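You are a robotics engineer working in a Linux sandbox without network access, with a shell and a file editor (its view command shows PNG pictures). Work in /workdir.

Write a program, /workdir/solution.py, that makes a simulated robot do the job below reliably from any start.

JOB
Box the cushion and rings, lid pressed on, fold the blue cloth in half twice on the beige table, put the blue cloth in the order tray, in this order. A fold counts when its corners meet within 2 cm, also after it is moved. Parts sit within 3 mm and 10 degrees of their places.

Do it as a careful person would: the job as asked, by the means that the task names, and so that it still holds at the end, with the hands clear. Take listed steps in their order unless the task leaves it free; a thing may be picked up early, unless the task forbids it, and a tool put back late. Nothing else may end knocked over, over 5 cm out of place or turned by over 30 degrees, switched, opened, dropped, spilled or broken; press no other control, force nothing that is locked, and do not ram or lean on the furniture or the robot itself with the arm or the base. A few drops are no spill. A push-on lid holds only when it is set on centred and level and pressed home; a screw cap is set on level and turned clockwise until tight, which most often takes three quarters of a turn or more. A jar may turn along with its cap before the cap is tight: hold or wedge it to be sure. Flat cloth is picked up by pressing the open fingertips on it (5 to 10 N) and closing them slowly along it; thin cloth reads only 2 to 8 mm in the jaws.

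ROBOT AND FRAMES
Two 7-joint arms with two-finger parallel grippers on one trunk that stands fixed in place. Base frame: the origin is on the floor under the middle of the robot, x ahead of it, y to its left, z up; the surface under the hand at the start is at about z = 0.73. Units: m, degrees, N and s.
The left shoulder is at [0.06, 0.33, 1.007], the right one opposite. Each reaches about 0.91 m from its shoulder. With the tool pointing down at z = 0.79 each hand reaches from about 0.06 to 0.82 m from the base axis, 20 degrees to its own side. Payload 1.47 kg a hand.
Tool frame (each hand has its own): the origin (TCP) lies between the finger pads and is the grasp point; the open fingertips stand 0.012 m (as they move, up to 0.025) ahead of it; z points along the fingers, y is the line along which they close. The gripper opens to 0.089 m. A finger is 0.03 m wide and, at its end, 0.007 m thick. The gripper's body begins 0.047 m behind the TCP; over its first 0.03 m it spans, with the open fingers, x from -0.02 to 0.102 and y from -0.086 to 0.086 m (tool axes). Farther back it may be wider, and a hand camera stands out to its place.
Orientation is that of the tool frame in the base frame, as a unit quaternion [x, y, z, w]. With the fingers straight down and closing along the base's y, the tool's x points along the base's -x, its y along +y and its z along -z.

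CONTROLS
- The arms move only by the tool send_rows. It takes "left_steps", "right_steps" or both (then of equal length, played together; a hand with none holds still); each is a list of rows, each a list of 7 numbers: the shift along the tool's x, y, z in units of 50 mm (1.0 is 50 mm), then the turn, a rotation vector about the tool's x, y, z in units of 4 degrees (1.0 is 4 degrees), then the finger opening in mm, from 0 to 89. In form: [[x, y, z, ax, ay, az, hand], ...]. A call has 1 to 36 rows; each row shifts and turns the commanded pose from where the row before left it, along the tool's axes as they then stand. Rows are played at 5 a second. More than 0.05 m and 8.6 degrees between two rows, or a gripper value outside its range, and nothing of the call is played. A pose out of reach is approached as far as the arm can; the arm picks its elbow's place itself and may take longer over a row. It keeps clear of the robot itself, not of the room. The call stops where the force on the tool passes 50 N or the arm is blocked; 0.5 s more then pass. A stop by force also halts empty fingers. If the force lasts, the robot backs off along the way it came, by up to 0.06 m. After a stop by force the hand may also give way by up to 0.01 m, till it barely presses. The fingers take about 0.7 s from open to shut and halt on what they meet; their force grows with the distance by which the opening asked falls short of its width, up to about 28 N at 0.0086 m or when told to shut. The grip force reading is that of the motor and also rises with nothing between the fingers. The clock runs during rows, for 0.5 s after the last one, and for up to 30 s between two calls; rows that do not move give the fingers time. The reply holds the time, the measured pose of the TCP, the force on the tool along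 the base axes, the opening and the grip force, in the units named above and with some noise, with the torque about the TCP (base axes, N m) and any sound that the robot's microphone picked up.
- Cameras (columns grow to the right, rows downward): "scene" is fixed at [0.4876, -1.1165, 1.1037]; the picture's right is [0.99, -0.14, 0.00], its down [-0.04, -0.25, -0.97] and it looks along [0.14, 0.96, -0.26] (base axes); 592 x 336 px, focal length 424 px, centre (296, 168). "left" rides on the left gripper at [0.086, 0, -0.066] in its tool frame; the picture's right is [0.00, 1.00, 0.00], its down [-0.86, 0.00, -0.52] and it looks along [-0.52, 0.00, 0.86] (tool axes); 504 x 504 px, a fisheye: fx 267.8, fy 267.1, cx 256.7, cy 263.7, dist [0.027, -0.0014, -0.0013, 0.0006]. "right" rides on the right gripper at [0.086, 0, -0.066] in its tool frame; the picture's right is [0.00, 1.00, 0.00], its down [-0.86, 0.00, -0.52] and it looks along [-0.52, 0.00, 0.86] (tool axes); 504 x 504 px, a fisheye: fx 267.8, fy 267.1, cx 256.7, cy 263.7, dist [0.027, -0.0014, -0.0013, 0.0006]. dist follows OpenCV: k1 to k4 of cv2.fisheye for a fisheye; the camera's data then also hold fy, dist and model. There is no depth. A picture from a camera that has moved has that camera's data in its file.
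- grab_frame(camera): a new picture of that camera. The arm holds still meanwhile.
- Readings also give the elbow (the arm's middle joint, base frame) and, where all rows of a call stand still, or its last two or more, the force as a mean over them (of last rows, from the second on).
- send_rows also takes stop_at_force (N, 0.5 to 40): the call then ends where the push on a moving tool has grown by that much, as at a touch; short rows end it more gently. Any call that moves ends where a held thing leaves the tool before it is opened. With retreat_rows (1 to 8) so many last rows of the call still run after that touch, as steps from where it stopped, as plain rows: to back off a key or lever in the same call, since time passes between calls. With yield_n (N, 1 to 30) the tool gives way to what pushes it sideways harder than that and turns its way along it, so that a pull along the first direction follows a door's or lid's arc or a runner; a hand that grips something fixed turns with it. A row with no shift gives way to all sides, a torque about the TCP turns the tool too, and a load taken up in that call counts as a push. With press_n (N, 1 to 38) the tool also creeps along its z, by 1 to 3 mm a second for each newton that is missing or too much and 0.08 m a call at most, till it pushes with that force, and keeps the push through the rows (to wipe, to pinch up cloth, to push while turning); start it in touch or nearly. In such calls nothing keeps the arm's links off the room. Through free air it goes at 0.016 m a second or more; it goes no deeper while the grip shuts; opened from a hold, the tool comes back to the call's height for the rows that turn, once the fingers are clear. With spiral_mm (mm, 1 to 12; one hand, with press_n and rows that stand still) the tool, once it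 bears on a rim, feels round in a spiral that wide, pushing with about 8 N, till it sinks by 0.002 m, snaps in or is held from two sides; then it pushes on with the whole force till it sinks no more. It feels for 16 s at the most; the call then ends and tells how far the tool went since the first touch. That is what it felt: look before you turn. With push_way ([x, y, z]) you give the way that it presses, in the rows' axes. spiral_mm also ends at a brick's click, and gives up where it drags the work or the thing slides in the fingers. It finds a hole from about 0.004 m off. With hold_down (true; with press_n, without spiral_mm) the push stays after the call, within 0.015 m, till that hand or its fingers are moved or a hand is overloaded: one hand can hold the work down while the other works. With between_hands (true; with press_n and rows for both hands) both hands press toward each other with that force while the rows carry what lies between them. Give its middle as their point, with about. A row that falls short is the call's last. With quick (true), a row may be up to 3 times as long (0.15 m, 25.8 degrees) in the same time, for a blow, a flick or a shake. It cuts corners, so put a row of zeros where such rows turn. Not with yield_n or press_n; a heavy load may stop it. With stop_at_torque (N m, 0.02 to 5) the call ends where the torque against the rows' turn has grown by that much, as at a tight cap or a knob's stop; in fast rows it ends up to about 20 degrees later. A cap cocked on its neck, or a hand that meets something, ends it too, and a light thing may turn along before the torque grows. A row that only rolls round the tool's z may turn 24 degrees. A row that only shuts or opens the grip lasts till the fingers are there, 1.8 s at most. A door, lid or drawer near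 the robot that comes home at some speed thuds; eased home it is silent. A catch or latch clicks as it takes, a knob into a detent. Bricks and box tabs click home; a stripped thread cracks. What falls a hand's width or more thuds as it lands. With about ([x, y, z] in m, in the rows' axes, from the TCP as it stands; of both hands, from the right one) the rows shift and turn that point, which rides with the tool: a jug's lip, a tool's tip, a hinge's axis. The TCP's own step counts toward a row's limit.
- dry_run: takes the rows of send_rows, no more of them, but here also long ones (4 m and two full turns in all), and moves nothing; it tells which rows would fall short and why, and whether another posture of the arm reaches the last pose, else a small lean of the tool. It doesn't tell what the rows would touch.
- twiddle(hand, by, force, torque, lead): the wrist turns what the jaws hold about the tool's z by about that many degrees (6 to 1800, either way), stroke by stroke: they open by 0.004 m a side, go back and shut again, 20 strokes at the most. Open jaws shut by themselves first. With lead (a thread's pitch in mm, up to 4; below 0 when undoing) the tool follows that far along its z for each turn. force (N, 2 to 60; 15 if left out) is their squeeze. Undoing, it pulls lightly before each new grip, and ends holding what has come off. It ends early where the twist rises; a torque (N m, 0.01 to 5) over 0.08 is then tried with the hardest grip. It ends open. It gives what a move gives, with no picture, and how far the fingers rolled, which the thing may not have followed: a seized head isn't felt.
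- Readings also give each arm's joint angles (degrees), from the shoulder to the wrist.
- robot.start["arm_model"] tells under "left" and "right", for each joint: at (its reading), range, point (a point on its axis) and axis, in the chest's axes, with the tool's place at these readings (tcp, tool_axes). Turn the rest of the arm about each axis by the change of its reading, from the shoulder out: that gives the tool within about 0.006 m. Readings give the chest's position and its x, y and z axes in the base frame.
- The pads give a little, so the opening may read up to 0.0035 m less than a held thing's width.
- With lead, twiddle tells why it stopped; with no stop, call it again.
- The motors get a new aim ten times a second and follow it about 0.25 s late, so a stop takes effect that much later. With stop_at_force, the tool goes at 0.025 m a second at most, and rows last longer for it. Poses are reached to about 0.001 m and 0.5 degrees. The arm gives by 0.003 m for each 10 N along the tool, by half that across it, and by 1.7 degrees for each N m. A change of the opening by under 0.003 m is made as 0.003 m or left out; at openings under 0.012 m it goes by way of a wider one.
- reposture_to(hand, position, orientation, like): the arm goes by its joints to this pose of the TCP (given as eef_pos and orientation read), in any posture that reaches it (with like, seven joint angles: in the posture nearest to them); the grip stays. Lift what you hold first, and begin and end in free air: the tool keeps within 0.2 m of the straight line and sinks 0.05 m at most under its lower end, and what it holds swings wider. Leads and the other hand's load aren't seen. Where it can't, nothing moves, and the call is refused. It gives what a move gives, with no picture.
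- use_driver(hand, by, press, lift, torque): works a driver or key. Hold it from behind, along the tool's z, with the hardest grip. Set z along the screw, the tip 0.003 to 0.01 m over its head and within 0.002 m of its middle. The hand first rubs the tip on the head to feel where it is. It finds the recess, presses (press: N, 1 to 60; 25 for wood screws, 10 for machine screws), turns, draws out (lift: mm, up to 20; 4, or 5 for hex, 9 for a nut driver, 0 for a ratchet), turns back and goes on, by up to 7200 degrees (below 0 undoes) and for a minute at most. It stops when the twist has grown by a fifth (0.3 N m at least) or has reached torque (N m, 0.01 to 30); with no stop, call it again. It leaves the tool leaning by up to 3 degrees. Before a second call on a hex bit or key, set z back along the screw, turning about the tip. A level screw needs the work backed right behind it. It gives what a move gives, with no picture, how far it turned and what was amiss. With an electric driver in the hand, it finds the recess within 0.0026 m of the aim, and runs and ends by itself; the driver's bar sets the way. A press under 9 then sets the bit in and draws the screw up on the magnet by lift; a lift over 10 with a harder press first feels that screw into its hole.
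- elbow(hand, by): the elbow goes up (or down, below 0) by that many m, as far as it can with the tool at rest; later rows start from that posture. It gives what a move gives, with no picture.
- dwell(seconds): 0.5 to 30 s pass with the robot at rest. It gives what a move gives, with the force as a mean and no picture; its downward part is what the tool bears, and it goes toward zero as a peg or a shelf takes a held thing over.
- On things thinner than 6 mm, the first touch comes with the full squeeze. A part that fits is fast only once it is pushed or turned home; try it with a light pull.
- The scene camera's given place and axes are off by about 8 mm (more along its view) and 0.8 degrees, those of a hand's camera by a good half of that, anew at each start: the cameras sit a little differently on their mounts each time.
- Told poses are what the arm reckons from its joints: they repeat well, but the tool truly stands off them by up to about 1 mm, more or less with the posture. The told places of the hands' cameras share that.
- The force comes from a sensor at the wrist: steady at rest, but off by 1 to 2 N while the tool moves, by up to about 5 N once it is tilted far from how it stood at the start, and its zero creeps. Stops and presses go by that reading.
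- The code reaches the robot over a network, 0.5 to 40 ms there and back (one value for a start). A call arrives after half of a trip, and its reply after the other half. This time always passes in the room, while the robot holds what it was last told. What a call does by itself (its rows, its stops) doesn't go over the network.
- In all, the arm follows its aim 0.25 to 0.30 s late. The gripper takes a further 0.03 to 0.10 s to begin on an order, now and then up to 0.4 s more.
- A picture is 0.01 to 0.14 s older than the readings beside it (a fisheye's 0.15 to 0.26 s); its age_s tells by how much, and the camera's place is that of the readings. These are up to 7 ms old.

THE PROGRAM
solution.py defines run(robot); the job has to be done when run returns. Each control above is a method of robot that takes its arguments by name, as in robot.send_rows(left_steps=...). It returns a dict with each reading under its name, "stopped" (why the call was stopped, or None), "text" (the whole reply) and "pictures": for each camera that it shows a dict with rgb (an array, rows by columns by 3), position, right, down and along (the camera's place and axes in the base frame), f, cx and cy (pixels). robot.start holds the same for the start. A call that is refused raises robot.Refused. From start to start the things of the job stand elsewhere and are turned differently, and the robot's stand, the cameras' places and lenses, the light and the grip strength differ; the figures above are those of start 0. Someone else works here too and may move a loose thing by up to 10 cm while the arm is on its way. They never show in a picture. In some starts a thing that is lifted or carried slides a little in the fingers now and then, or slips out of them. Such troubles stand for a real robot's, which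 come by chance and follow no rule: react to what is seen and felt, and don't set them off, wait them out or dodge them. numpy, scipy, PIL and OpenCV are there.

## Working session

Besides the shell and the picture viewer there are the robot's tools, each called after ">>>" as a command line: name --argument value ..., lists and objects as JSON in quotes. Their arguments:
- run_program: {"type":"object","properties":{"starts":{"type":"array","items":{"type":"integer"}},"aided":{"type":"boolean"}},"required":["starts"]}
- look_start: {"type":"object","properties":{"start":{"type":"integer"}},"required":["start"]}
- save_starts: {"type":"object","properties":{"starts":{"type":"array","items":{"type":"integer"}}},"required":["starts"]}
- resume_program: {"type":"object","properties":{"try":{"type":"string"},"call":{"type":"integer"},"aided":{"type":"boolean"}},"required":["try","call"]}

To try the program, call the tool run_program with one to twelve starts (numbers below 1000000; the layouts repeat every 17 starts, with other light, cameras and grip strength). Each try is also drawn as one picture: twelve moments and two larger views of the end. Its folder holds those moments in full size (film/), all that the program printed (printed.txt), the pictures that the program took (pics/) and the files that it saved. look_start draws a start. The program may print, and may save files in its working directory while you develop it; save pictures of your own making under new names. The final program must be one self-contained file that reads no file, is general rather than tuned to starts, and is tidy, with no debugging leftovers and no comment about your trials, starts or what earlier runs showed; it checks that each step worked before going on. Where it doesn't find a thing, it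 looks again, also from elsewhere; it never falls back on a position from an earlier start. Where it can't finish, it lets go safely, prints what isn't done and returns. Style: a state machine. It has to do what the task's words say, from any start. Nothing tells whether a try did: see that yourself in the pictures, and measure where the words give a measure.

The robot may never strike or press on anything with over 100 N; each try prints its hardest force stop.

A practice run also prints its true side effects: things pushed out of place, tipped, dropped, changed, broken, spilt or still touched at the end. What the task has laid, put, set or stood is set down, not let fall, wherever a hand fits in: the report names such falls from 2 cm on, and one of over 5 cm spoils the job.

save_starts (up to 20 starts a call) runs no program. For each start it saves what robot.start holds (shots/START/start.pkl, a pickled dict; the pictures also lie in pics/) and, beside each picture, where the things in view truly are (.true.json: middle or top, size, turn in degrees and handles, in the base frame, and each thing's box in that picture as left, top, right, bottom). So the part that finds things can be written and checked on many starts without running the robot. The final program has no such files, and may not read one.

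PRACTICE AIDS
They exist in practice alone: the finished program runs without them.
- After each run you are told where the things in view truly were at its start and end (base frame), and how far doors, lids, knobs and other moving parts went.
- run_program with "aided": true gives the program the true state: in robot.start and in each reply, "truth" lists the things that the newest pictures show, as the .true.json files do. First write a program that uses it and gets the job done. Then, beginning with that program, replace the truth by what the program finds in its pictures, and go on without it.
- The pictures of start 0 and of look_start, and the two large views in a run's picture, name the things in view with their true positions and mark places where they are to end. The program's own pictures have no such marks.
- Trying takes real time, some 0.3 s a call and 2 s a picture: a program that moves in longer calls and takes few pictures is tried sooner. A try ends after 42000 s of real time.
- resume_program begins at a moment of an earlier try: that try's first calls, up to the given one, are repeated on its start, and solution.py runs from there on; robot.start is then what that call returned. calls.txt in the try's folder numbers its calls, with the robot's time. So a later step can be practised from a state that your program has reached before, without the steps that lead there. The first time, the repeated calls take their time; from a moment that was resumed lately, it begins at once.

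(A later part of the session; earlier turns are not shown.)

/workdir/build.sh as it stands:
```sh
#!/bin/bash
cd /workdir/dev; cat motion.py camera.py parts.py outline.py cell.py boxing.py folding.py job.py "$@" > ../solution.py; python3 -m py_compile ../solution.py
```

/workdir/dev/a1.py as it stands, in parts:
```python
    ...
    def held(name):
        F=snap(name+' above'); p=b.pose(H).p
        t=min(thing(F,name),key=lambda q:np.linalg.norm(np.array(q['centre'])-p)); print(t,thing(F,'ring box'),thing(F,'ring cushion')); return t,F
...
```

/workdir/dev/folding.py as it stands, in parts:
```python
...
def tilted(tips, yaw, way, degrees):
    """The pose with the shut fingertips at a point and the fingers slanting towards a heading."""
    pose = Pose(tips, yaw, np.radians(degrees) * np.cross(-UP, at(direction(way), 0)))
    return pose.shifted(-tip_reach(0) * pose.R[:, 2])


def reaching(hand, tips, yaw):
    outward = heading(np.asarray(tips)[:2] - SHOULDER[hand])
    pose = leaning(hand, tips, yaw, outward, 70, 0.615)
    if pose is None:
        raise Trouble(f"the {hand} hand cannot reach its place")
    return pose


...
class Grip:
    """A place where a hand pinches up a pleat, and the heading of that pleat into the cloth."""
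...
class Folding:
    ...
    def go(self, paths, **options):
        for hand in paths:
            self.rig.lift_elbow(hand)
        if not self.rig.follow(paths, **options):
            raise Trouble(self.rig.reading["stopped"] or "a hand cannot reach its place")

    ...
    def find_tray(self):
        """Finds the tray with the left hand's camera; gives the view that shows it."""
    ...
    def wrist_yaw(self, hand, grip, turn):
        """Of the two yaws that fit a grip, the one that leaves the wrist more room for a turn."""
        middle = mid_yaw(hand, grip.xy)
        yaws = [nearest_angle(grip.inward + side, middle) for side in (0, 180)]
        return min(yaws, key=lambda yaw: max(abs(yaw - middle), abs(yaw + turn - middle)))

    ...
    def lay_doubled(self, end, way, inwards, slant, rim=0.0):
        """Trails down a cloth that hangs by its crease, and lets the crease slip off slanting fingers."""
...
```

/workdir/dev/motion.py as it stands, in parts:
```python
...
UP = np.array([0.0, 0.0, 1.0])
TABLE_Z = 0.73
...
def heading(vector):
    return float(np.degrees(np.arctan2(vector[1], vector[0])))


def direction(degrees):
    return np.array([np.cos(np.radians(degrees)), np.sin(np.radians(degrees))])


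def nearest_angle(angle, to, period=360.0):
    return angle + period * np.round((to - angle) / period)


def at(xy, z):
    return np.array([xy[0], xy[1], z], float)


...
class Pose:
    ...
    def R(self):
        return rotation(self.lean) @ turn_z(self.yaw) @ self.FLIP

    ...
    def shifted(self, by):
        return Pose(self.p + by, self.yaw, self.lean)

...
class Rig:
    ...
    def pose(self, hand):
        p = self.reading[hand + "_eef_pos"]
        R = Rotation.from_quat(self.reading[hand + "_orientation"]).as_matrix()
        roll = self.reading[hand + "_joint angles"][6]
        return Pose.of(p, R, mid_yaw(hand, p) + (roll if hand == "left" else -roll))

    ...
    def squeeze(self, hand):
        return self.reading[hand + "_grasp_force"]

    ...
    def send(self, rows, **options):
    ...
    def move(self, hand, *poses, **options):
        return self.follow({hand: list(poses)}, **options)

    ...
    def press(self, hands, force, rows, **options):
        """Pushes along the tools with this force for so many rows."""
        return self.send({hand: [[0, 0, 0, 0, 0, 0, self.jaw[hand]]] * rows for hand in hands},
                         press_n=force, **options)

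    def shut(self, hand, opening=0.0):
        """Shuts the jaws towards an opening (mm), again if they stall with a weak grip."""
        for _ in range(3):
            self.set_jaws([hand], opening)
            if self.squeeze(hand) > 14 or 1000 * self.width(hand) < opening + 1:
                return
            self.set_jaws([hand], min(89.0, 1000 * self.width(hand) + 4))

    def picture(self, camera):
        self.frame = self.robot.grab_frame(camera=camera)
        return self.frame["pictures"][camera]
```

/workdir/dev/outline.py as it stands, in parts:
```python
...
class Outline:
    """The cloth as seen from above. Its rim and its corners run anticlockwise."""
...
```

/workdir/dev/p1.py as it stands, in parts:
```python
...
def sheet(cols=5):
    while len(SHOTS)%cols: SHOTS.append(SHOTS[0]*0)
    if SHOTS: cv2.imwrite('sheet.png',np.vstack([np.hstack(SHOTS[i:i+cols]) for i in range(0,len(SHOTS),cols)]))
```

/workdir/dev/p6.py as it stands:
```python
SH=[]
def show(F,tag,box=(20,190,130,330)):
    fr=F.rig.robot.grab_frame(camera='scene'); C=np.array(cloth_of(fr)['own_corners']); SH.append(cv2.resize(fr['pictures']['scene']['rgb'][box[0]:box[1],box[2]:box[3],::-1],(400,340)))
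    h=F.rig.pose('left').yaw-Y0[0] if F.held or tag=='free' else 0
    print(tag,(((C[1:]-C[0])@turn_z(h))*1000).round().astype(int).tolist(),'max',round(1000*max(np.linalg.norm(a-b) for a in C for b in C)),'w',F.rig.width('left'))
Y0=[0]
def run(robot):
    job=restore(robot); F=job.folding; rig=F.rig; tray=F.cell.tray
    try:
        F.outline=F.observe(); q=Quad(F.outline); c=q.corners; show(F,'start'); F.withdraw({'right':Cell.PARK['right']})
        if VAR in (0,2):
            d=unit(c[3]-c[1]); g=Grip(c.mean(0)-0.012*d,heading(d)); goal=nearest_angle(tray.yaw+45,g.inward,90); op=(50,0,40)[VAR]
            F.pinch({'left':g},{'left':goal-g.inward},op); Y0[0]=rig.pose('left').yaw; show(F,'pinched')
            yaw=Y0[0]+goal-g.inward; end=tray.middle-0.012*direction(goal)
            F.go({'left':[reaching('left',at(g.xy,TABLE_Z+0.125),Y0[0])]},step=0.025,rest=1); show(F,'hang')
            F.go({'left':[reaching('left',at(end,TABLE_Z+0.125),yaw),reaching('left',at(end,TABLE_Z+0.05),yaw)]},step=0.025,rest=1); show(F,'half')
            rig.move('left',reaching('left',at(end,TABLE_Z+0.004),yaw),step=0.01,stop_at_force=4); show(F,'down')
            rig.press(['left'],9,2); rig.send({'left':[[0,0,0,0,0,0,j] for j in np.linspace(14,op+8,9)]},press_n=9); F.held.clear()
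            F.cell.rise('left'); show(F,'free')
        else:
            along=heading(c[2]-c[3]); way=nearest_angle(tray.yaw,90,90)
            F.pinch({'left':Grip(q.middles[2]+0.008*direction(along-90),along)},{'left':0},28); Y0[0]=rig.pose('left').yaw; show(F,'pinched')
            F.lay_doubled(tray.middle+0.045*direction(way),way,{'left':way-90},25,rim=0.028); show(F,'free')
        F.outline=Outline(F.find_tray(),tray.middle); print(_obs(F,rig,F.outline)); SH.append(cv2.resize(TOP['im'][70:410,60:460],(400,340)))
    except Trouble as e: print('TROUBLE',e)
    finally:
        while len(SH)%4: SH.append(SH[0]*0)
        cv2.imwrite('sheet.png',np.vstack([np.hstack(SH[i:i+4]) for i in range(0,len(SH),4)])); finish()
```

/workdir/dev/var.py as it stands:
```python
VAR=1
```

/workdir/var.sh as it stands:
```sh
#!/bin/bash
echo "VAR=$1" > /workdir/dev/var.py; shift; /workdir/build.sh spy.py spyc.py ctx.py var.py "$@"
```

View /workdir/v/a.png

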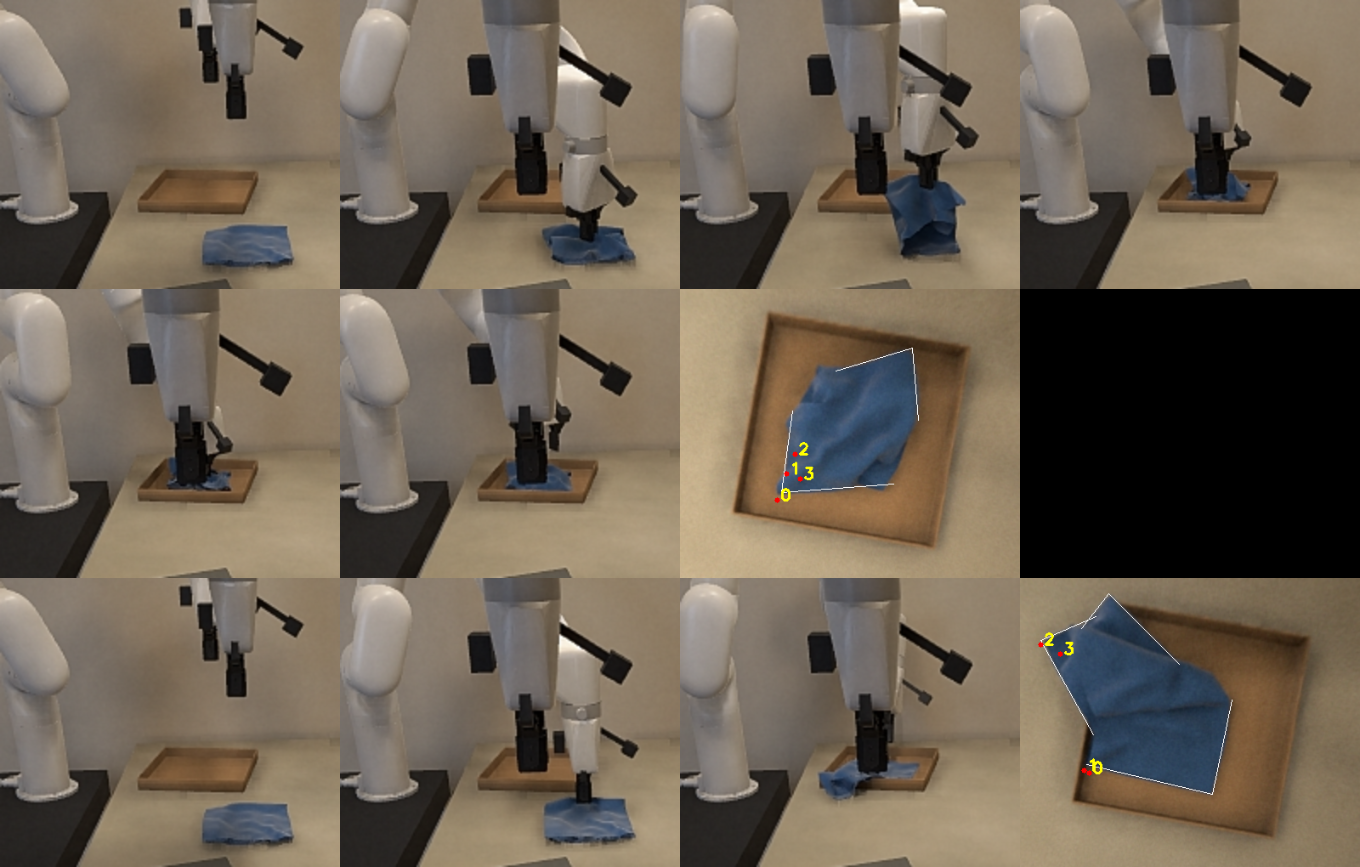

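```bash
cd /workdir
python3 - <<'E'
s=open('dev/p6.py').read()
a=s.index("        if VAR in (0,2):"); b=s.index("        F.outline=Outline(F.find_tray()")
s=s[:a]+'''        op,depth,slant,force=((38,0.033,6,6),(30,0.025,8,6),(50,0.045,5,6))[VAR]
        along=heading(c[2]-c[3]); inward=along-90; way=nearest_angle(tray.yaw,90,90); h='left'
        xy=q.middles[2]+(depth-op/2000)*direction(inward); yaw=F.wrist_yaw(h,Grip(xy,along),0)
        F.go({h:[reaching(h,at(xy,F.CLEAR_Z),yaw),tilted(at(xy,TABLE_Z+0.04),yaw,inward,slant)]},jaw=op)
        rig.move(h,tilted(at(xy,TABLE_Z),yaw,inward,slant),step=0.012,stop_at_force=4); rig.press([h],force,3)
        def cam(): SH.append(cv2.resize(rig.picture(h)['rgb'][170:383,130:380,::-1],(400,340)))
        cam()
        jaws=[*np.linspace(op,13,round((op-13)/4)+1),4,0]; side=np.sign(rig.pose(h).R[:2,1]@direction(inward))
        rows=[[0,side*(a-b)/100,0,0,0,0,b] for a,b in zip(jaws,jaws[1:])]; rows[-2][6]=0; rows[-1][1]=0
        rig.send({h:rows[:-2]},press_n=force); cam(); rig.send({h:rows[-2:]},press_n=force)
        if rig.squeeze(h)<14: rig.shut(h)
        F.held[h]=yaw-along; Y0[0]=rig.pose(h).yaw; rig.move(h,rig.pose(h).shifted(0.02*UP),step=0.01,rest=1); cam(); show(F,'pinched')
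        hang=F.hang
        def hang2(*a): r=hang(*a); show(F,'hang'); cam(); return r
        F.hang=hang2
        F.lay_doubled(tray.middle+0.055*direction(way),way,{'left':way-90},25,rim=0.028); show(F,'free'); SH.pop()
'''+s[b:]
open('dev/p7.py','w').write(s)
E
./var.sh 0 p7.py
```

```text
(no output)
```

>>> resume_program --try "033_start3" --call 240 --aided true

```text
start 3: the program ran to its end; ended at 430 s after 26 calls; force stops 0; side effects: none; picture: runs/037_start3/film.png
truly, at the start (base frame, m): ring box middle [0.292, -0.216, 0.747], turned 126.0 degrees; ring cushion middle [0.439, -0.122, 0.751], turned -162.0 degrees; copper ring middle [0.392, -0.191, 0.75], turned 118.0 degrees; copper ring middle [0.266, -0.353, 0.741], turned -18.0 degrees; copper ring middle [0.324, -0.357, 0.741], turned 132.0 degrees; ring box lid middle [0.292, -0.05, 0.754], turned -125.0 degrees; blue cloth middle [0.431, 0.129, 0.746], its own corners [[0.494, 0.043, 0.731], [0.43, 0.132, 0.731], [0.338, 0.237, 0.731], [0.498, 0.132, 0.731]], 28% lying open; beige table top [0.596, 0.152, 0.73], turned 90.0 degrees; order tray top [0.382, 0.446, 0.734], turned -100.0 degrees; grey work board middle [0.377, -0.156, 0.737], turned -75.0 degrees
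truly, at the end (base frame, m): ring box middle [0.619, -0.266, 0.738], turned 180.0 degrees; ring box lid middle [0.619, -0.266, 0.762], turned 180.0 degrees; blue cloth middle [0.381, 0.44, 0.738], its own corners [[0.458, 0.361, 0.744], [0.455, 0.351, 0.739], [0.423, 0.351, 0.749], [0.432, 0.365, 0.739]], 28% lying open; beige table top [0.596, 0.152, 0.73], turned 90.0 degrees; order tray top [0.382, 0.446, 0.734], turned -100.0 degrees; order tray middle [0.382, 0.446, 0.744], turned -100.0 degrees; grey work board middle [0.377, -0.156, 0.737], turned -75.0 degrees
```

```bash
cd /workdir && tail -q -n +4 runs/037_start3/log.txt | cut -c1-200; python3 -c "
import cv2,numpy as np
cv2.imwrite('v/a.png',cv2.resize(np.vstack([cv2.imread(f'runs/03{i}_start3/sheet.png') for i in (7,)]),None,fx=0.85,fy=0.85))"
```

```text
start [[2, 10, -4], [-31, -9, -1], [-21, 7, -7]] max 38 w 0.0157
pinched [[-1, 2, -5], [-35, -16, 3], [-24, 1, -4]] max 39 w 0.0035
hang [[-1, 21, -25], [-23, 24, -35], [-19, 22, -11]] max 48 w 0.0035
 420.9 elbow left [-0.07, 0.2589, 1.265] -> [-0.07, 0.2779, 1.27] tcp [0.35 0.28 0.96]
free [[-1, -10, -5], [-32, -17, 5], [-26, -1, -5]] max 37 w 0.0157
top2 cover 0.29 true [27 12 34 19] diag [37 27] quad [167 159 160 159] flaw 8
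END 94
```

View /workdir/v/a.png

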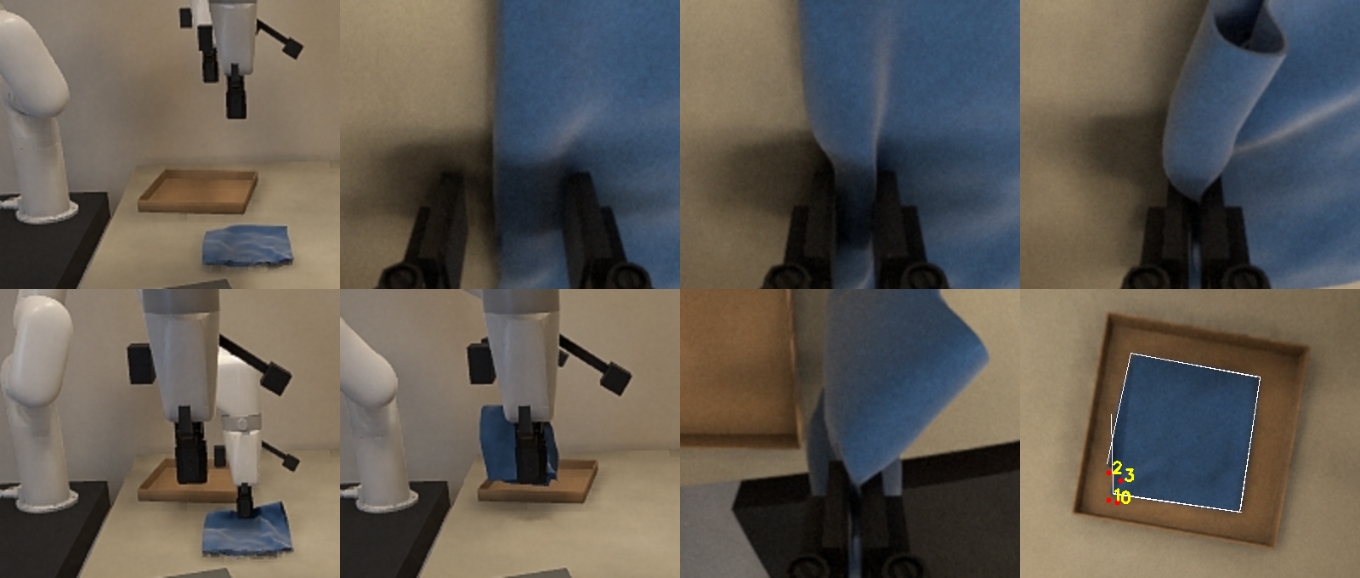

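```bash
cd /workdir && cat build.sh && wc -l dev/*.py && cat dev/folding.py
```

```text
#!/bin/bash
cd /workdir/dev; cat motion.py camera.py parts.py outline.py cell.py boxing.py folding.py job.py "$@" > ../solution.py; python3 -m py_compile ../solution.py
    65 dev/a1.py
    18 dev/a2.py
    14 dev/a3.py
    16 dev/a4.py
    15 dev/a5.py
    15 dev/a6.py
   114 dev/base0.py
   439 dev/boxing.py
    21 dev/c1.py
     4 dev/c2.py
    29 dev/c3.py
   146 dev/camera.py
    41 dev/cell.py
   101 dev/clothvis.py
    10 dev/ctx.py
    37 dev/dbg.py
    24 dev/e1.py
    20 dev/e2.py
    30 dev/e3.py
    23 dev/e4.py
    21 dev/e5.py
    43 dev/e6.py
   106 dev/e7.py
   100 dev/e7lib.py
    16 dev/e8.py
   381 dev/folding.py
     6 dev/full.py
    60 dev/job.py
    20 dev/mkctx.py
   234 dev/motion.py
   112 dev/outline.py
    34 dev/p1.py
     8 dev/p2.py
    27 dev/p3.py
    15 dev/p4.py
    24 dev/p5.py
    28 dev/p6.py
    31 dev/p7.py
   290 dev/parts.py
     4 dev/r1.py
    38 dev/spy.py
    92 dev/spyc.py
    15 dev/t_all.py
    12 dev/t_bias.py
    10 dev/t_board.py
     7 dev/t_c13.py
    12 dev/t_c2.py
    18 dev/t_cal.py
    23 dev/t_col.py
    41 dev/t_fit.py
    13 dev/t_hull.py
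     8 dev/t_j.py
    24 dev/t_lay.py
    20 dev/t_out.py
    10 dev/t_quad.py
    11 dev/t_r13.py
    13 dev/t_spot.py
     7 dev/t_tray.py
     1 dev/var.py
  3117 total


# --------------------------------------------------------------------------
# Spreading, folding and delivering the cloth
# --------------------------------------------------------------------------

def leaning(hand, tips, yaw, way, most, farthest):
    """The pose with the shut fingertips at a point, leaning one way only as far as the reach needs."""
    for degrees in range(0, most + 1, 2):
        pose = tilted(tips, yaw, way, degrees)
        if in_reach(hand, pose, farthest):
            return pose
    return None


def tilted(tips, yaw, way, degrees):
    """The pose with the shut fingertips at a point and the fingers slanting towards a heading."""
    pose = Pose(tips, yaw, np.radians(degrees) * np.cross(-UP, at(direction(way), 0)))
    return pose.shifted(-tip_reach(0) * pose.R[:, 2])


def reaching(hand, tips, yaw):
    outward = heading(np.asarray(tips)[:2] - SHOULDER[hand])
    pose = leaning(hand, tips, yaw, outward, 70, 0.615)
    if pose is None:
        raise Trouble(f"the {hand} hand cannot reach its place")
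    return pose


def pinching(hand, tips, yaw):
    """Like reaching, but with both fingertips at one height wherever that can be done."""
    outward = heading(np.asarray(tips)[:2] - SHOULDER[hand])
    return leaning(hand, tips, yaw, nearest_angle(yaw, outward, 180), 20, 0.63) or reaching(hand, tips, yaw)


class Grip:
    """A place where a hand pinches up a pleat, and the heading of that pleat into the cloth."""

    def __init__(self, xy, inward):
        self.xy, self.inward = np.asarray(xy, float), float(inward)

    @classmethod
    def near(cls, point, inward, inset):
        return cls(point + inset * inward, heading(inward))


class Folding:
    """Both hands' work on the cloth."""

    CLEAR_Z = TABLE_Z + 0.11
    ASIDE = Pose((0.42, 0.37, 1.03), 180)
    PINCH_N = 11

    def __init__(self, cell):
        self.cell, self.rig = cell, cell.rig
        self.held = {}
        self.opening = 40
        self.lane = None
        self.outline = None
        self.avoid = None
        self.openings = 0
        self.folds = 0

    # ---- looking ----

    def tips(self, hand):
        pose = self.rig.pose(hand)
        return pose.p + tip_reach(0) * pose.R[:, 2]

    def go(self, paths, **options):
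        for hand in paths:
            self.rig.lift_elbow(hand)
        if not self.rig.follow(paths, **options):
            raise Trouble(self.rig.reading["stopped"] or "a hand cannot reach its place")

    def withdraw(self, goals, **options):
        """Takes empty hands up and over to these poses."""
        for hand in goals:
            self.cell.rise(hand)
        for _ in range(2):
            for hand in goals:
                self.rig.lift_elbow(hand)
            arrived = self.rig.follow({hand: [goal] for hand, goal in goals.items()}, **options)
            for hand in goals:
                if self.rig.pose(hand).p[2] > 0.95:
                    self.rig.unwind(hand)
            if arrived:
                return
        raise Trouble("a hand cannot reach its place")

    def find_tray(self):
        """Finds the tray with the left hand's camera; gives the view that shows it."""
        places = [self.cell.tray.middle] if self.cell.tray else []
        for x, y in places + [(0.45, 0.36), (0.53, 0.40), (0.38, 0.28), (0.55, 0.22)]:
            self.withdraw({"left": reaching("left", (x - 0.02, y - 0.02, 1.01), 180), "right": Cell.PARK["right"]},
                          jaw=60, rest=2)
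            view = self.cell.look("left")
            tray = spot_tray(view, Grid(view.p, 0.36, 0.0015))
            if tray:
                self.cell.tray = tray
                return view
        raise Trouble("the tray was not found")

    def observe(self):
        """The cloth's outline, from over the lane, or from over the tray if it lies there."""
        over = self.lane + (0.16, 0)
        for shift in ((0, 0), (0.12, 0), (0, -0.18), (-0.05, 0.1)):
            goals = {"right": reaching("right", at(over + (-0.02, -0.08) + shift, 1.0), 180)}
            self.withdraw(goals if self.held else {**goals, "left": self.ASIDE}, rest=2)
            outline = Outline(self.cell.look(), over)
            if not self.held and (not outline.found or self.cell.tray.distance(outline.centre) < 0):
                outline = Outline(self.find_tray(), self.cell.tray.middle)
            if outline.found:
                return outline
        raise Trouble("the cloth was not found")

    # ---- handling ----

    def wrist_yaw(self, hand, grip, turn):
        """Of the two yaws that fit a grip, the one that leaves the wrist more room for a turn."""
        middle = mid_yaw(hand, grip.xy)
        yaws = [nearest_angle(grip.inward + side, middle) for side in (0, 180)]
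        return min(yaws, key=lambda yaw: max(abs(yaw - middle), abs(yaw + turn - middle)))

    def pinch(self, grips, turns, opening=40, thickness=0.0015):
        """Presses the open fingertips evenly on the cloth and draws them together."""
        rig, self.opening = self.rig, opening
        yaws = {hand: self.wrist_yaw(hand, grip, turns[hand]) for hand, grip in grips.items()}
        down = {hand: pinching(hand, at(grips[hand].xy, TABLE_Z + 0.002), yaws[hand]) for hand in grips}
        self.go({hand: [reaching(hand, at(grips[hand].xy, self.CLEAR_Z), yaws[hand]), down[hand].shifted(0.045 * UP)]
                 for hand in grips}, jaw=opening)
        rig.follow({hand: [down[hand]] for hand in grips}, step=0.012, stop_at_force=6)
        rig.press(grips, self.PINCH_N, 3)
        rig.press(grips, self.PINCH_N, 5, yield_n=1)
        jaws = [*np.linspace(opening, 13, round((opening - 13) / 4.5) + 1)[1:], 0, 0]
        rig.send({hand: [[0, 0, 0, 0, 0, 0, jaw] for jaw in jaws] for hand in grips}, press_n=self.PINCH_N)
        for hand in grips:
            if rig.squeeze(hand) < 14:
                rig.shut(hand)
        if min(rig.width(hand) for hand in grips) < thickness:
            rig.send({hand: [[0, 0, 0, 0, 0, 0, jaw] for jaw in np.linspace(13, opening + 3, 7)] for hand in grips},
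                     press_n=self.PINCH_N)
            raise Trouble("the pinch has missed the cloth, or a layer of it")
        self.held.update({hand: yaws[hand] - grip.inward for hand, grip in grips.items()})
        self.go({hand: [rig.pose(hand).shifted(0.025 * UP)] for hand in grips}, step=0.012, rest=1)
        self.check_holds()

    def check_holds(self):
        if not all(self.rig.width(hand) > 0.0015 for hand in self.held):
            raise Trouble("the cloth is not between the fingers")

    def let_go(self, hands):
        """Lowers the pleats to the table and strokes them open."""
        rig = self.rig
        for hand in hands:
            rig.move(hand, rig.pose(hand).shifted((TABLE_Z - 0.004 - self.tips(hand)[2]) * UP),
                     step=0.005, stop_at_force=2.5)
            rig.move(hand, rig.pose(hand).shifted(0.002 * UP))
        rig.set_jaws(hands, self.opening, 2)
        for hand in hands:
            del self.held[hand]
        rig.follow({hand: [rig.pose(hand).at_height(Cell.TRAVEL_Z)] for hand in hands}, step=0.025)

    def yaws_for(self, inwards):
        """The yaws at which the held pleats point these ways, as far as the wrists turn."""
        yaws = {}
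        for hand, inward in inwards.items():
            now, middle = self.rig.pose(hand).yaw, mid_yaw(hand, self.lane + (0.2, 0))
            yaws[hand] = np.clip(nearest_angle(inward + self.held[hand], now), middle - 150, middle + 150)
        return yaws

    def stance(self, middle, z, span, across, yaws):
        """Both hands' poses at the ends of a level line, or the one hand's at its middle."""
        side = {"left": 0.5, "right": -0.5}
        return {hand: reaching(hand, at(middle + side[hand] * span * direction(across), z), yaw)
                for hand, yaw in yaws.items()}

    def play(self, stances, **options):
        self.go({hand: [stance[hand] for stance in stances] for hand in stances[0]}, **options)

    def hang(self, middle, length, yaws):
        """Lifts the cloth clear of the table and takes it to a place; gives the hands' span."""
        tips = [self.tips(hand)[:2] for hand in yaws]
        start, line = np.mean(tips, axis=0), tips[0] - tips[-1]
        span, across = np.linalg.norm(line), nearest_angle(heading(line), 90)
        now = {hand: self.rig.pose(hand).yaw for hand in yaws}
        self.play([self.stance(start + share * (middle - start),
                               TABLE_Z + np.interp(share, [0, 0.5], [0.4 * length, length + 0.045]),
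                               span, across + share * (90 - across),
                               {hand: now[hand] + share * (yaws[hand] - now[hand]) for hand in yaws})
                   for share in np.linspace(0, 1, 7)], step=0.035, rest=3)
        self.check_holds()
        return span

    def stretch(self, middle, span, yaws):
        """Draws the hands apart till the cloth between them is taut; gives their span."""
        z = self.tips("left")[2]

        def tension():
            return (self.rig.force("right") - self.rig.force("left"))[1] / 2

        for _ in range(12):
            before, span = tension(), span + 0.01
            self.play([self.stance(middle, z, span, 90, yaws)], rest=3)
            if tension() > before + 0.4:
                break
        return span - 0.005

    def lay(self, end, way, length, inwards, rim=0.0):
        """Hangs the cloth up and trails it down, over a rim if need be, the hands moving one way to an end."""
        yaws, way, run = self.yaws_for(inwards), direction(way), length + 0.09
        span = self.hang(end - run * way, length + rim, yaws)
        if len(yaws) == 2:
            span = self.stretch(end - run * way, span, yaws)
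        track = ((run, length + 0.015 + rim), (run - 0.07, length - 0.025 + rim / 2),
                 (0.025, 0.018 + rim / 4), (0, 0.014 + rim / 4))
        self.play([self.stance(end - to_go * way, TABLE_Z + height, span, 90, yaws) for to_go, height in track],
                  step=0.028)
        self.check_holds()

    def faces_out(self, grips):
        """Whether the cloth, held by these corners, has to be trailed away from the robot."""
        left = grips["left"].xy if "left" in grips else self.tips("left")[:2]
        return bool(direction(grips["right"].inward - 90) @ (left - grips["right"].xy) > 0)

    def lay_doubled(self, end, way, inwards, slant, rim=0.0):
        """Trails down a cloth that hangs by its crease, and lets the crease slip off slanting fingers."""
        rig, yaws, back = self.rig, self.yaws_for(inwards), direction(way + 180)
        span = self.hang(end + 0.22 * back, 0.135 + rim, yaws)
        if len(yaws) == 2:
            span = self.stretch(end + 0.22 * back, span, yaws)
        side = {"left": 0.5 * span * direction(90), "right": -0.5 * span * direction(90)}
        track = ((0.22, 0.145 + rim, 0.2), (0.15, 0.105 + rim / 2, 0.5), (0.025, 0.018 + rim / 4, 1), (0, 0.012 + rim / 6, 1))
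        self.go({hand: [tilted(at(end + to_go * back + side[hand], TABLE_Z + height), yaw, way + 180, share * slant)
                        for to_go, height, share in track] for hand, yaw in yaws.items()}, step=0.028, rest=1)
        self.check_holds()
        rig.set_jaws(yaws, 16)
        self.held.clear()
        self.go({hand: [rig.pose(hand).shifted(-0.045 * rig.pose(hand).R[:, 2])] for hand in yaws}, step=0.012)

    def spread(self, grips):
        """Hangs the cloth by two neighbouring corners and trails it out flat."""
        outward = self.faces_out(grips)
        inwards = {"left": -135, "right": 135} if outward else {"left": -45, "right": 45}
        self.pinch(grips, {hand: nearest_angle(inwards[hand] - grip.inward, 0) for hand, grip in grips.items()})
        self.lay(self.lane + (0.35 if outward else 0.02, 0), 0 if outward else 180, 0.275, inwards)
        self.let_go(["left", "right"])

    def free_hands(self):
        """Lays down whatever the hands still hold."""
        if self.held:
            self.let_go(list(self.held))

    # ---- states ----

    def find_lane(self):
        """Finds the near end of the free lane between the tray and the board."""
        cell = self.cell
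        self.find_tray()
        left, right = cell.tray.corners[:, 1].min(), cell.board.corners[:, 1].max()
        self.lane = np.array([max(cell.table.corner[0] + 0.08, 0.33), min((left + right) / 2, left - 0.18)])
        return "size up"

    def size_up(self):
        """Checks what the last step made of the cloth, and chooses the next."""
        self.outline = self.observe()
        quad = Quad(self.outline)
        if self.folds == 2 and quad.measures(0.157, 0.157, 0.02):
            return "deliver"
        if self.folds == 1 and quad.measures(0.155, 0.31, 0.025):
            return "second fold"
        if self.folds:
            self.folds, self.avoid = 0, quad.corners[3]
        if quad.measures(0.305, 0.305, 0.025):
            return "first fold"
        return "turn out" if self.outline.cover > 0.62 and self.outline.hems() else "draw out"

    def draw_out(self):
        """Hangs the cloth by a corner and trails it out along its diagonal."""
        outline, tips = self.outline, self.outline.rim[::3]
        if self.avoid is None:
            order = np.argsort(np.linalg.norm(tips - SHOULDER["left"], axis=1))
        else:
            order = np.argsort(-np.linalg.norm(tips - self.avoid, axis=1))
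        grips = (Grip.near(tip, outline.inward(tip), 0.027) for tip in tips[order])
        grip = next((grip for grip in grips if abs(self.cell.tray.distance(grip.xy)) > 0.035), None)
        if grip is None:
            raise Trouble("the tray's rim is in the fingers' way")
        self.avoid, self.openings = None, 0
        self.withdraw({"right": Cell.PARK["right"]})
        self.pinch({"left": grip}, {"left": nearest_angle(-40, grip.inward) - grip.inward})
        self.lay(self.lane + (0.01, 0.13), 140, 0.385, {"left": -40})
        return "open"

    def open_out(self):
        """With one corner in the left hand, takes a neighbouring corner, or brings one to light."""
        if not self.held:
            return "size up"
        outline, held = self.observe(), self.tips("left")[:2]
        self.check_holds()
        neighbours = [corner for corner in outline.corners
                      if corner.clean and 0.245 < np.linalg.norm(corner.p - held) < 0.31
                      and max(leg.way @ unit(held - corner.p) for leg in corner.legs) > 0.95]
        if neighbours:
            corner = max(neighbours, key=lambda corner: min(leg.length for leg in corner.legs))
            self.spread({"right": Grip.near(corner.p, corner.inward, 0.028)})
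            return "size up"
        self.openings += 1
        if self.openings > 2:
            self.avoid = held
            self.let_go(["left"])
            return "size up"
        tail = outline.farthest(held)
        ring = outline.rim[np.abs(np.linalg.norm(outline.rim - tail, axis=1) - 0.095) < 0.002]
        point = ring[np.argmax(np.linalg.norm(ring - held, axis=1))]
        grip = Grip.near(point, outline.inward(point, 0.03), 0.02)
        turn = nearest_angle(90 - heading(held - grip.xy), 0)
        self.pinch({"right": grip}, {"right": turn})
        self.lay(self.lane + (0.02, -0.03), 180, 0.24, {"left": -75, "right": grip.inward + turn})
        self.let_go(["right"])
        return "open"

    def free_right_hand(self):
        """After a miss of the right hand alone, the left one keeps its corner."""
        if self.rig.width("left") > 0.0015 and self.tips("left")[2] < TABLE_Z + 0.03 and self.openings <= 3:
            self.openings += 0.5
            if "right" in self.held:
                self.let_go(["right"])
        else:
            self.free_hands()

    def turn_out(self):
        """Spreads the cloth anew by the two corners of a side that lies straight."""
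        def awkward(grips):
            """Grows with the hands' lean, with a cloth laid away from the robot, and with crossed arms."""
            leans = [np.linalg.norm(pinching(hand, at(grip.xy, TABLE_Z), grip.inward).lean) for hand, grip in grips.items()]
            return sum(leans) + 0.15 * self.faces_out(grips) + 5 * max(0, grips["right"].xy[1] - grips["left"].xy[1])

        choices = [{hand: Grip.near(corner.p, corner.inward, 0.028) for hand, corner in zip(hands, hem)}
                   for hem in self.outline.hems() for hands in (("right", "left"), ("left", "right"))]
        self.spread(min(choices, key=awkward))
        return "size up"

    def first_fold(self):
        """Lifts the cloth by the line between the middles of its sides, and trails it out doubled."""
        right, _, left, _ = Quad(self.outline).middles
        across = unit(left - right)
        self.pinch({"right": Grip.near(right, across, 0.022), "left": Grip.near(left, -across, 0.022)},
                   {"right": 0, "left": 0}, thickness=0.002)
        self.lay(self.lane + (0.08, 0), 180, 0.14, {"left": -90, "right": 90})
        self.let_go(["left", "right"])
        self.folds = 1
        return "size up"

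    def second_fold(self):
        """Lifts the strip by the line midway between its ends, and trails it out doubled."""
        _, far, _, near = Quad(self.outline).middles
        self.withdraw({"right": Cell.PARK["right"]})
        self.pinch({"left": Grip((near + far) / 2, heading(far - near))}, {"left": 0}, thickness=0.003)
        self.lay(self.lane + (0.15, 0.07), 90, 0.14, {"left": 0})
        self.let_go(["left"])
        self.folds = 2
        return "size up"

    def deliver(self):
        """Lifts the folded cloth by the very edge of its last crease, and trails it into the tray."""
        quad = Quad(self.outline)
        along = heading(quad.corners[2] - quad.corners[3])
        self.find_tray()
        self.pinch({"left": Grip(quad.middles[2] + 0.008 * direction(along - 90), along)}, {"left": 0}, 24)
        way = nearest_angle(self.cell.tray.yaw, 90, 90)
        self.lay(self.cell.tray.middle + 0.07 * direction(way), way, 0.145, {"left": way - 90}, rim=0.028)
        self.let_go(["left"])
        return "inspect"

    def inspect(self):
        self.outline = Outline(self.find_tray(), self.cell.tray.middle)
        if not self.outline.found or self.cell.tray.distance(self.outline.rim).max() > -0.002 \
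                or not Quad(self.outline).measures(0.157, 0.157, 0.02):
            raise Trouble("the cloth does not lie folded in the tray")
        return "done"
```

```bash
cd /workdir && cat dev/motion.py dev/job.py
```

```text
import cv2
import numpy as np
from scipy import ndimage
from scipy.optimize import least_squares
from scipy.spatial.transform import Rotation

# --------------------------------------------------------------------------
# Geometry
# --------------------------------------------------------------------------

UP = np.array([0.0, 0.0, 1.0])
TABLE_Z = 0.73
SHOULDER_Z = 1.007
SHOULDER = {"left": np.array([0.06, 0.33]), "right": np.array([0.06, -0.33])}


def rotation(vector):
    return Rotation.from_rotvec(vector).as_matrix()


def rotvec(matrix):
    return Rotation.from_matrix(matrix).as_rotvec()


def turn_z(degrees):
    return rotation(np.radians(degrees) * UP)


def unit(vector):
    vector = np.asarray(vector, float)
    return vector / (np.linalg.norm(vector) + 1e-12)


def heading(vector):
    return float(np.degrees(np.arctan2(vector[1], vector[0])))


def direction(degrees):
    return np.array([np.cos(np.radians(degrees)), np.sin(np.radians(degrees))])


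def nearest_angle(angle, to, period=360.0):
    return angle + period * np.round((to - angle) / period)


def at(xy, z):
    return np.array([xy[0], xy[1], z], float)


def tip_reach(opening):
    """How far the fingertips stand ahead of the TCP at this opening (m)."""
    return float(np.interp(opening, [0.0, 0.02, 0.04, 0.055, 0.07, 0.089],
                           [0.0250, 0.0250, 0.0238, 0.0217, 0.0184, 0.012]))


class Pose:
    """A tool pose: the TCP, the wrist's unwrapped yaw and a lean off the vertical.

    At yaw 180 the camera is on the side away from the robot and the wrist is
    in the middle of its range. The lean is a rotation vector in the base frame.
    """

    FLIP = np.diag([-1.0, 1.0, -1.0])

    def __init__(self, p, yaw, lean=(0.0, 0.0, 0.0)):
        self.p = np.array(p, float)
        self.yaw = float(yaw)
        self.lean = np.array(lean, float)

    @property
    def R(self):
        return rotation(self.lean) @ turn_z(self.yaw) @ self.FLIP

    @classmethod
    def of(cls, p, R, yaw_near):
        axis = np.cross(-UP, R[:, 2])
        lean = unit(axis) * np.arctan2(np.linalg.norm(axis), -R[2, 2])
        level = rotation(-lean) @ R @ cls.FLIP
        return cls(p, nearest_angle(heading(level[:, 0]), yaw_near), lean)

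    def shifted(self, by):
        return Pose(self.p + by, self.yaw, self.lean)

    def at_height(self, z):
        return Pose(at(self.p, z), self.yaw, self.lean)

    def toward(self, other, share):
        return Pose(self.p + share * (other.p - self.p),
                    self.yaw + share * (other.yaw - self.yaw),
                    self.lean + share * (other.lean - self.lean))


def mid_yaw(hand, xy):
    """The yaw at which this hand's wrist is in the middle of its range."""
    return 180.0 + heading(np.asarray(xy)[:2] - SHOULDER[hand])


def in_reach(hand, pose, farthest=0.635):
    """Whether the wrist would be neither too near the shoulder nor too far from it."""
    along = pose.R[:, 2]
    wrist = pose.p - 0.247 * along - at(SHOULDER[hand], SHOULDER_Z)
    wrist -= 0.076 * unit(wrist - (wrist @ along) * along)
    return 0.108 < np.linalg.norm(wrist) < farthest


# --------------------------------------------------------------------------
# Motion
# --------------------------------------------------------------------------

class Trouble(Exception):
    """A step did not work; the state machine decides what comes next."""


class Rig:
    """The two arms, driven by poses in the base frame."""

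    def __init__(self, robot):
        self.robot = robot
        self.reading = robot.start
        self.short = False
        self.sounds = ""
        self.jaw = {hand: 0.0 if self.squeeze(hand) > 3 else min(89.0, 1000 * self.width(hand)) for hand in SHOULDER}

    def pose(self, hand):
        p = self.reading[hand + "_eef_pos"]
        R = Rotation.from_quat(self.reading[hand + "_orientation"]).as_matrix()
        roll = self.reading[hand + "_joint angles"][6]
        return Pose.of(p, R, mid_yaw(hand, p) + (roll if hand == "left" else -roll))

    def width(self, hand):
        return self.reading[hand + "_grip_width"]

    def squeeze(self, hand):
        return self.reading[hand + "_grasp_force"]

    def force(self, hand):
        return np.array(self.reading.get(hand + "_mean force", self.reading[hand + "_contact_force"]))

    @property
    def stopped(self):
        return bool(self.reading["stopped"])

    def send(self, rows, **options):
        steps = {hand + "_steps": [[float(v) for v in row] for row in rows[hand]] for hand in rows}
        self.reading = self.robot.send_rows(**steps, **options)
        self.short = any("out of reach" in key for key in self.reading)
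        self.sounds += str(self.reading.get("heard", ""))
        for hand in rows:
            self.jaw[hand] = rows[hand][-1][6]
        return not (self.stopped or self.short)

    def sample(self, paths, step, turn):
        """Cuts the hands' paths into poses that lie a row apart."""
        now = {hand: self.pose(hand) for hand in paths}
        poses = {hand: [] for hand in paths}
        for goals in zip(*paths.values()):
            goals = dict(zip(paths, goals))
            count = 1
            for hand, goal in goals.items():
                angle = np.hypot(goal.yaw - now[hand].yaw,
                                 np.degrees(np.linalg.norm(goal.lean - now[hand].lean)))
                count = max(count, np.linalg.norm(goal.p - now[hand].p) / step, angle / turn)
            count = int(np.ceil(count))
            for hand, goal in goals.items():
                poses[hand] += [now[hand].toward(goal, (i + 1) / count) for i in range(count)]
            now = goals
        return poses

    def rows(self, hand, poses, jaw=None):
        jaw = self.jaw[hand] if jaw is None else jaw
        rows, last = [], self.pose(hand)
        for pose in poses:
            R = last.R
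            rows.append([*(R.T @ (pose.p - last.p) / 0.05),
                         *(np.degrees(rotvec(R.T @ pose.R)) / 4), jaw])
            last = pose
        return rows

    def follow(self, paths, jaw=None, step=0.045, turn=8.0, rest=0, **options):
        """Plays a list of poses for each hand; False if it was stopped or fell short."""
        poses = self.sample(paths, step, turn)
        for hand in poses:
            poses[hand] += poses[hand][-1:] * rest
        for first in range(0, len(next(iter(poses.values()))), 36):
            rows = {hand: self.rows(hand, poses[hand][first:first + 36], jaw) for hand in poses}
            if not self.send(rows, **options):
                return False
        return True

    def move(self, hand, *poses, **options):
        return self.follow({hand: list(poses)}, **options)

    def unwind(self, hand):
        """Brings an arm whose elbow has swung aside back upright; the hand has to be high up."""
        joints, now = self.reading[hand + "_joint angles"], self.pose(hand)
        if abs(joints[2]) < 50:
            return
        aim = heading(now.p[:2] - SHOULDER[hand]) * (1 if hand == "right" else -1)
        roll = (now.yaw - mid_yaw(hand, now.p)) * (1 if hand == "left" else -1)
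        try:
            self.reading = self.robot.reposture_to(
                hand=hand, position=now.p.tolist(), orientation=Rotation.from_matrix(now.R).as_quat().tolist(),
                like=[aim, 0.0, 0.0, joints[3], 0.0, joints[5], float(np.clip(roll, -170, 170))])
        except self.robot.Refused:
            pass

    def lift_elbow(self, hand):
        """Brings the elbow back over the line from shoulder to hand if it has swung aside."""
        elbow = np.array(self.reading[hand + "_elbow"])[:2] - SHOULDER[hand]
        if abs(elbow @ direction(heading(self.pose(hand).p[:2] - SHOULDER[hand]) + 90)) > 0.08:
            self.reading = self.robot.elbow(hand=hand, by=0.3)

    def set_jaws(self, hands, opening, rows=1, **options):
        """Takes the jaws of these hands to an opening (mm) in so many rows."""
        return self.send({hand: [[0, 0, 0, 0, 0, 0, value] for value in
                                 np.linspace(self.jaw[hand], opening, rows + 1)[1:]]
                          for hand in hands}, **options)

    def press(self, hands, force, rows, **options):
        """Pushes along the tools with this force for so many rows."""
        return self.send({hand: [[0, 0, 0, 0, 0, 0, self.jaw[hand]]] * rows for hand in hands},
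                         press_n=force, **options)

    def shut(self, hand, opening=0.0):
        """Shuts the jaws towards an opening (mm), again if they stall with a weak grip."""
        for _ in range(3):
            self.set_jaws([hand], opening)
            if self.squeeze(hand) > 14 or 1000 * self.width(hand) < opening + 1:
                return
            self.set_jaws([hand], min(89.0, 1000 * self.width(hand) + 4))

    def picture(self, camera):
        self.frame = self.robot.grab_frame(camera=camera)
        return self.frame["pictures"][camera]


# --------------------------------------------------------------------------
# The state machine
# --------------------------------------------------------------------------

class State:
    """A step, how often it may be begun, and what frees the hands and follows when it fails."""

    def __init__(self, step, tries, recover, after_trouble=None):
        self.step, self.tries, self.recover, self.after_trouble = step, tries, recover, after_trouble


class Job:
    def __init__(self, robot):
        self.robot, self.cell = robot, Cell(robot)
        self.boxing, self.folding = boxing, folding = Boxing(self.cell), Folding(self.cell)
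        self.states = {
            "survey": State(boxing.survey, 3, boxing.free_hand),
            "set box": State(boxing.set_box, 8, boxing.free_hand),
            "calibrate": State(boxing.calibrate, 4, boxing.free_hand),
            "cushion": State(boxing.put_cushion, 8, boxing.free_hand),
            "ring": State(boxing.put_ring, 18, boxing.free_hand),
            "lid": State(boxing.put_lid, 8, boxing.free_hand),
            "press": State(boxing.press_lid, 6, boxing.free_hand),
            "lane": State(folding.find_lane, 3, folding.free_hands),
            "size up": State(folding.size_up, 50, folding.free_hands),
            "draw out": State(folding.draw_out, 12, folding.free_hands, "size up"),
            "open": State(folding.open_out, 48, folding.free_right_hand),
            "turn out": State(folding.turn_out, 14, folding.free_hands, "size up"),
            "first fold": State(folding.first_fold, 8, folding.free_hands, "size up"),
            "second fold": State(folding.second_fold, 8, folding.free_hands, "size up"),
            "deliver": State(folding.deliver, 8, folding.free_hands, "size up"),
            "inspect": State(folding.inspect, 8, folding.free_hands, "size up"),
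        }

    def attempt(self, step):
        """Runs a step; gives what it returns, or None if it failed."""
        try:
            return step()
        except (Trouble, self.robot.Refused) as trouble:
            print(f"  trouble: {trouble}")
            return None

    def run(self, name="survey"):
        while name != "done" and self.states[name].tries:
            state = self.states[name]
            state.tries -= 1
            print(name)
            following = self.attempt(state.step)
            if following is None:
                self.attempt(state.recover)
            name = following or state.after_trouble or name
        self.attempt(self.folding.free_hands)
        self.attempt(lambda: self.folding.withdraw(Cell.PARK))
        print("done" if name == "done" else f"not done: the step '{name}' and all that follows it")


def run(robot):
    Job(robot).run()
```

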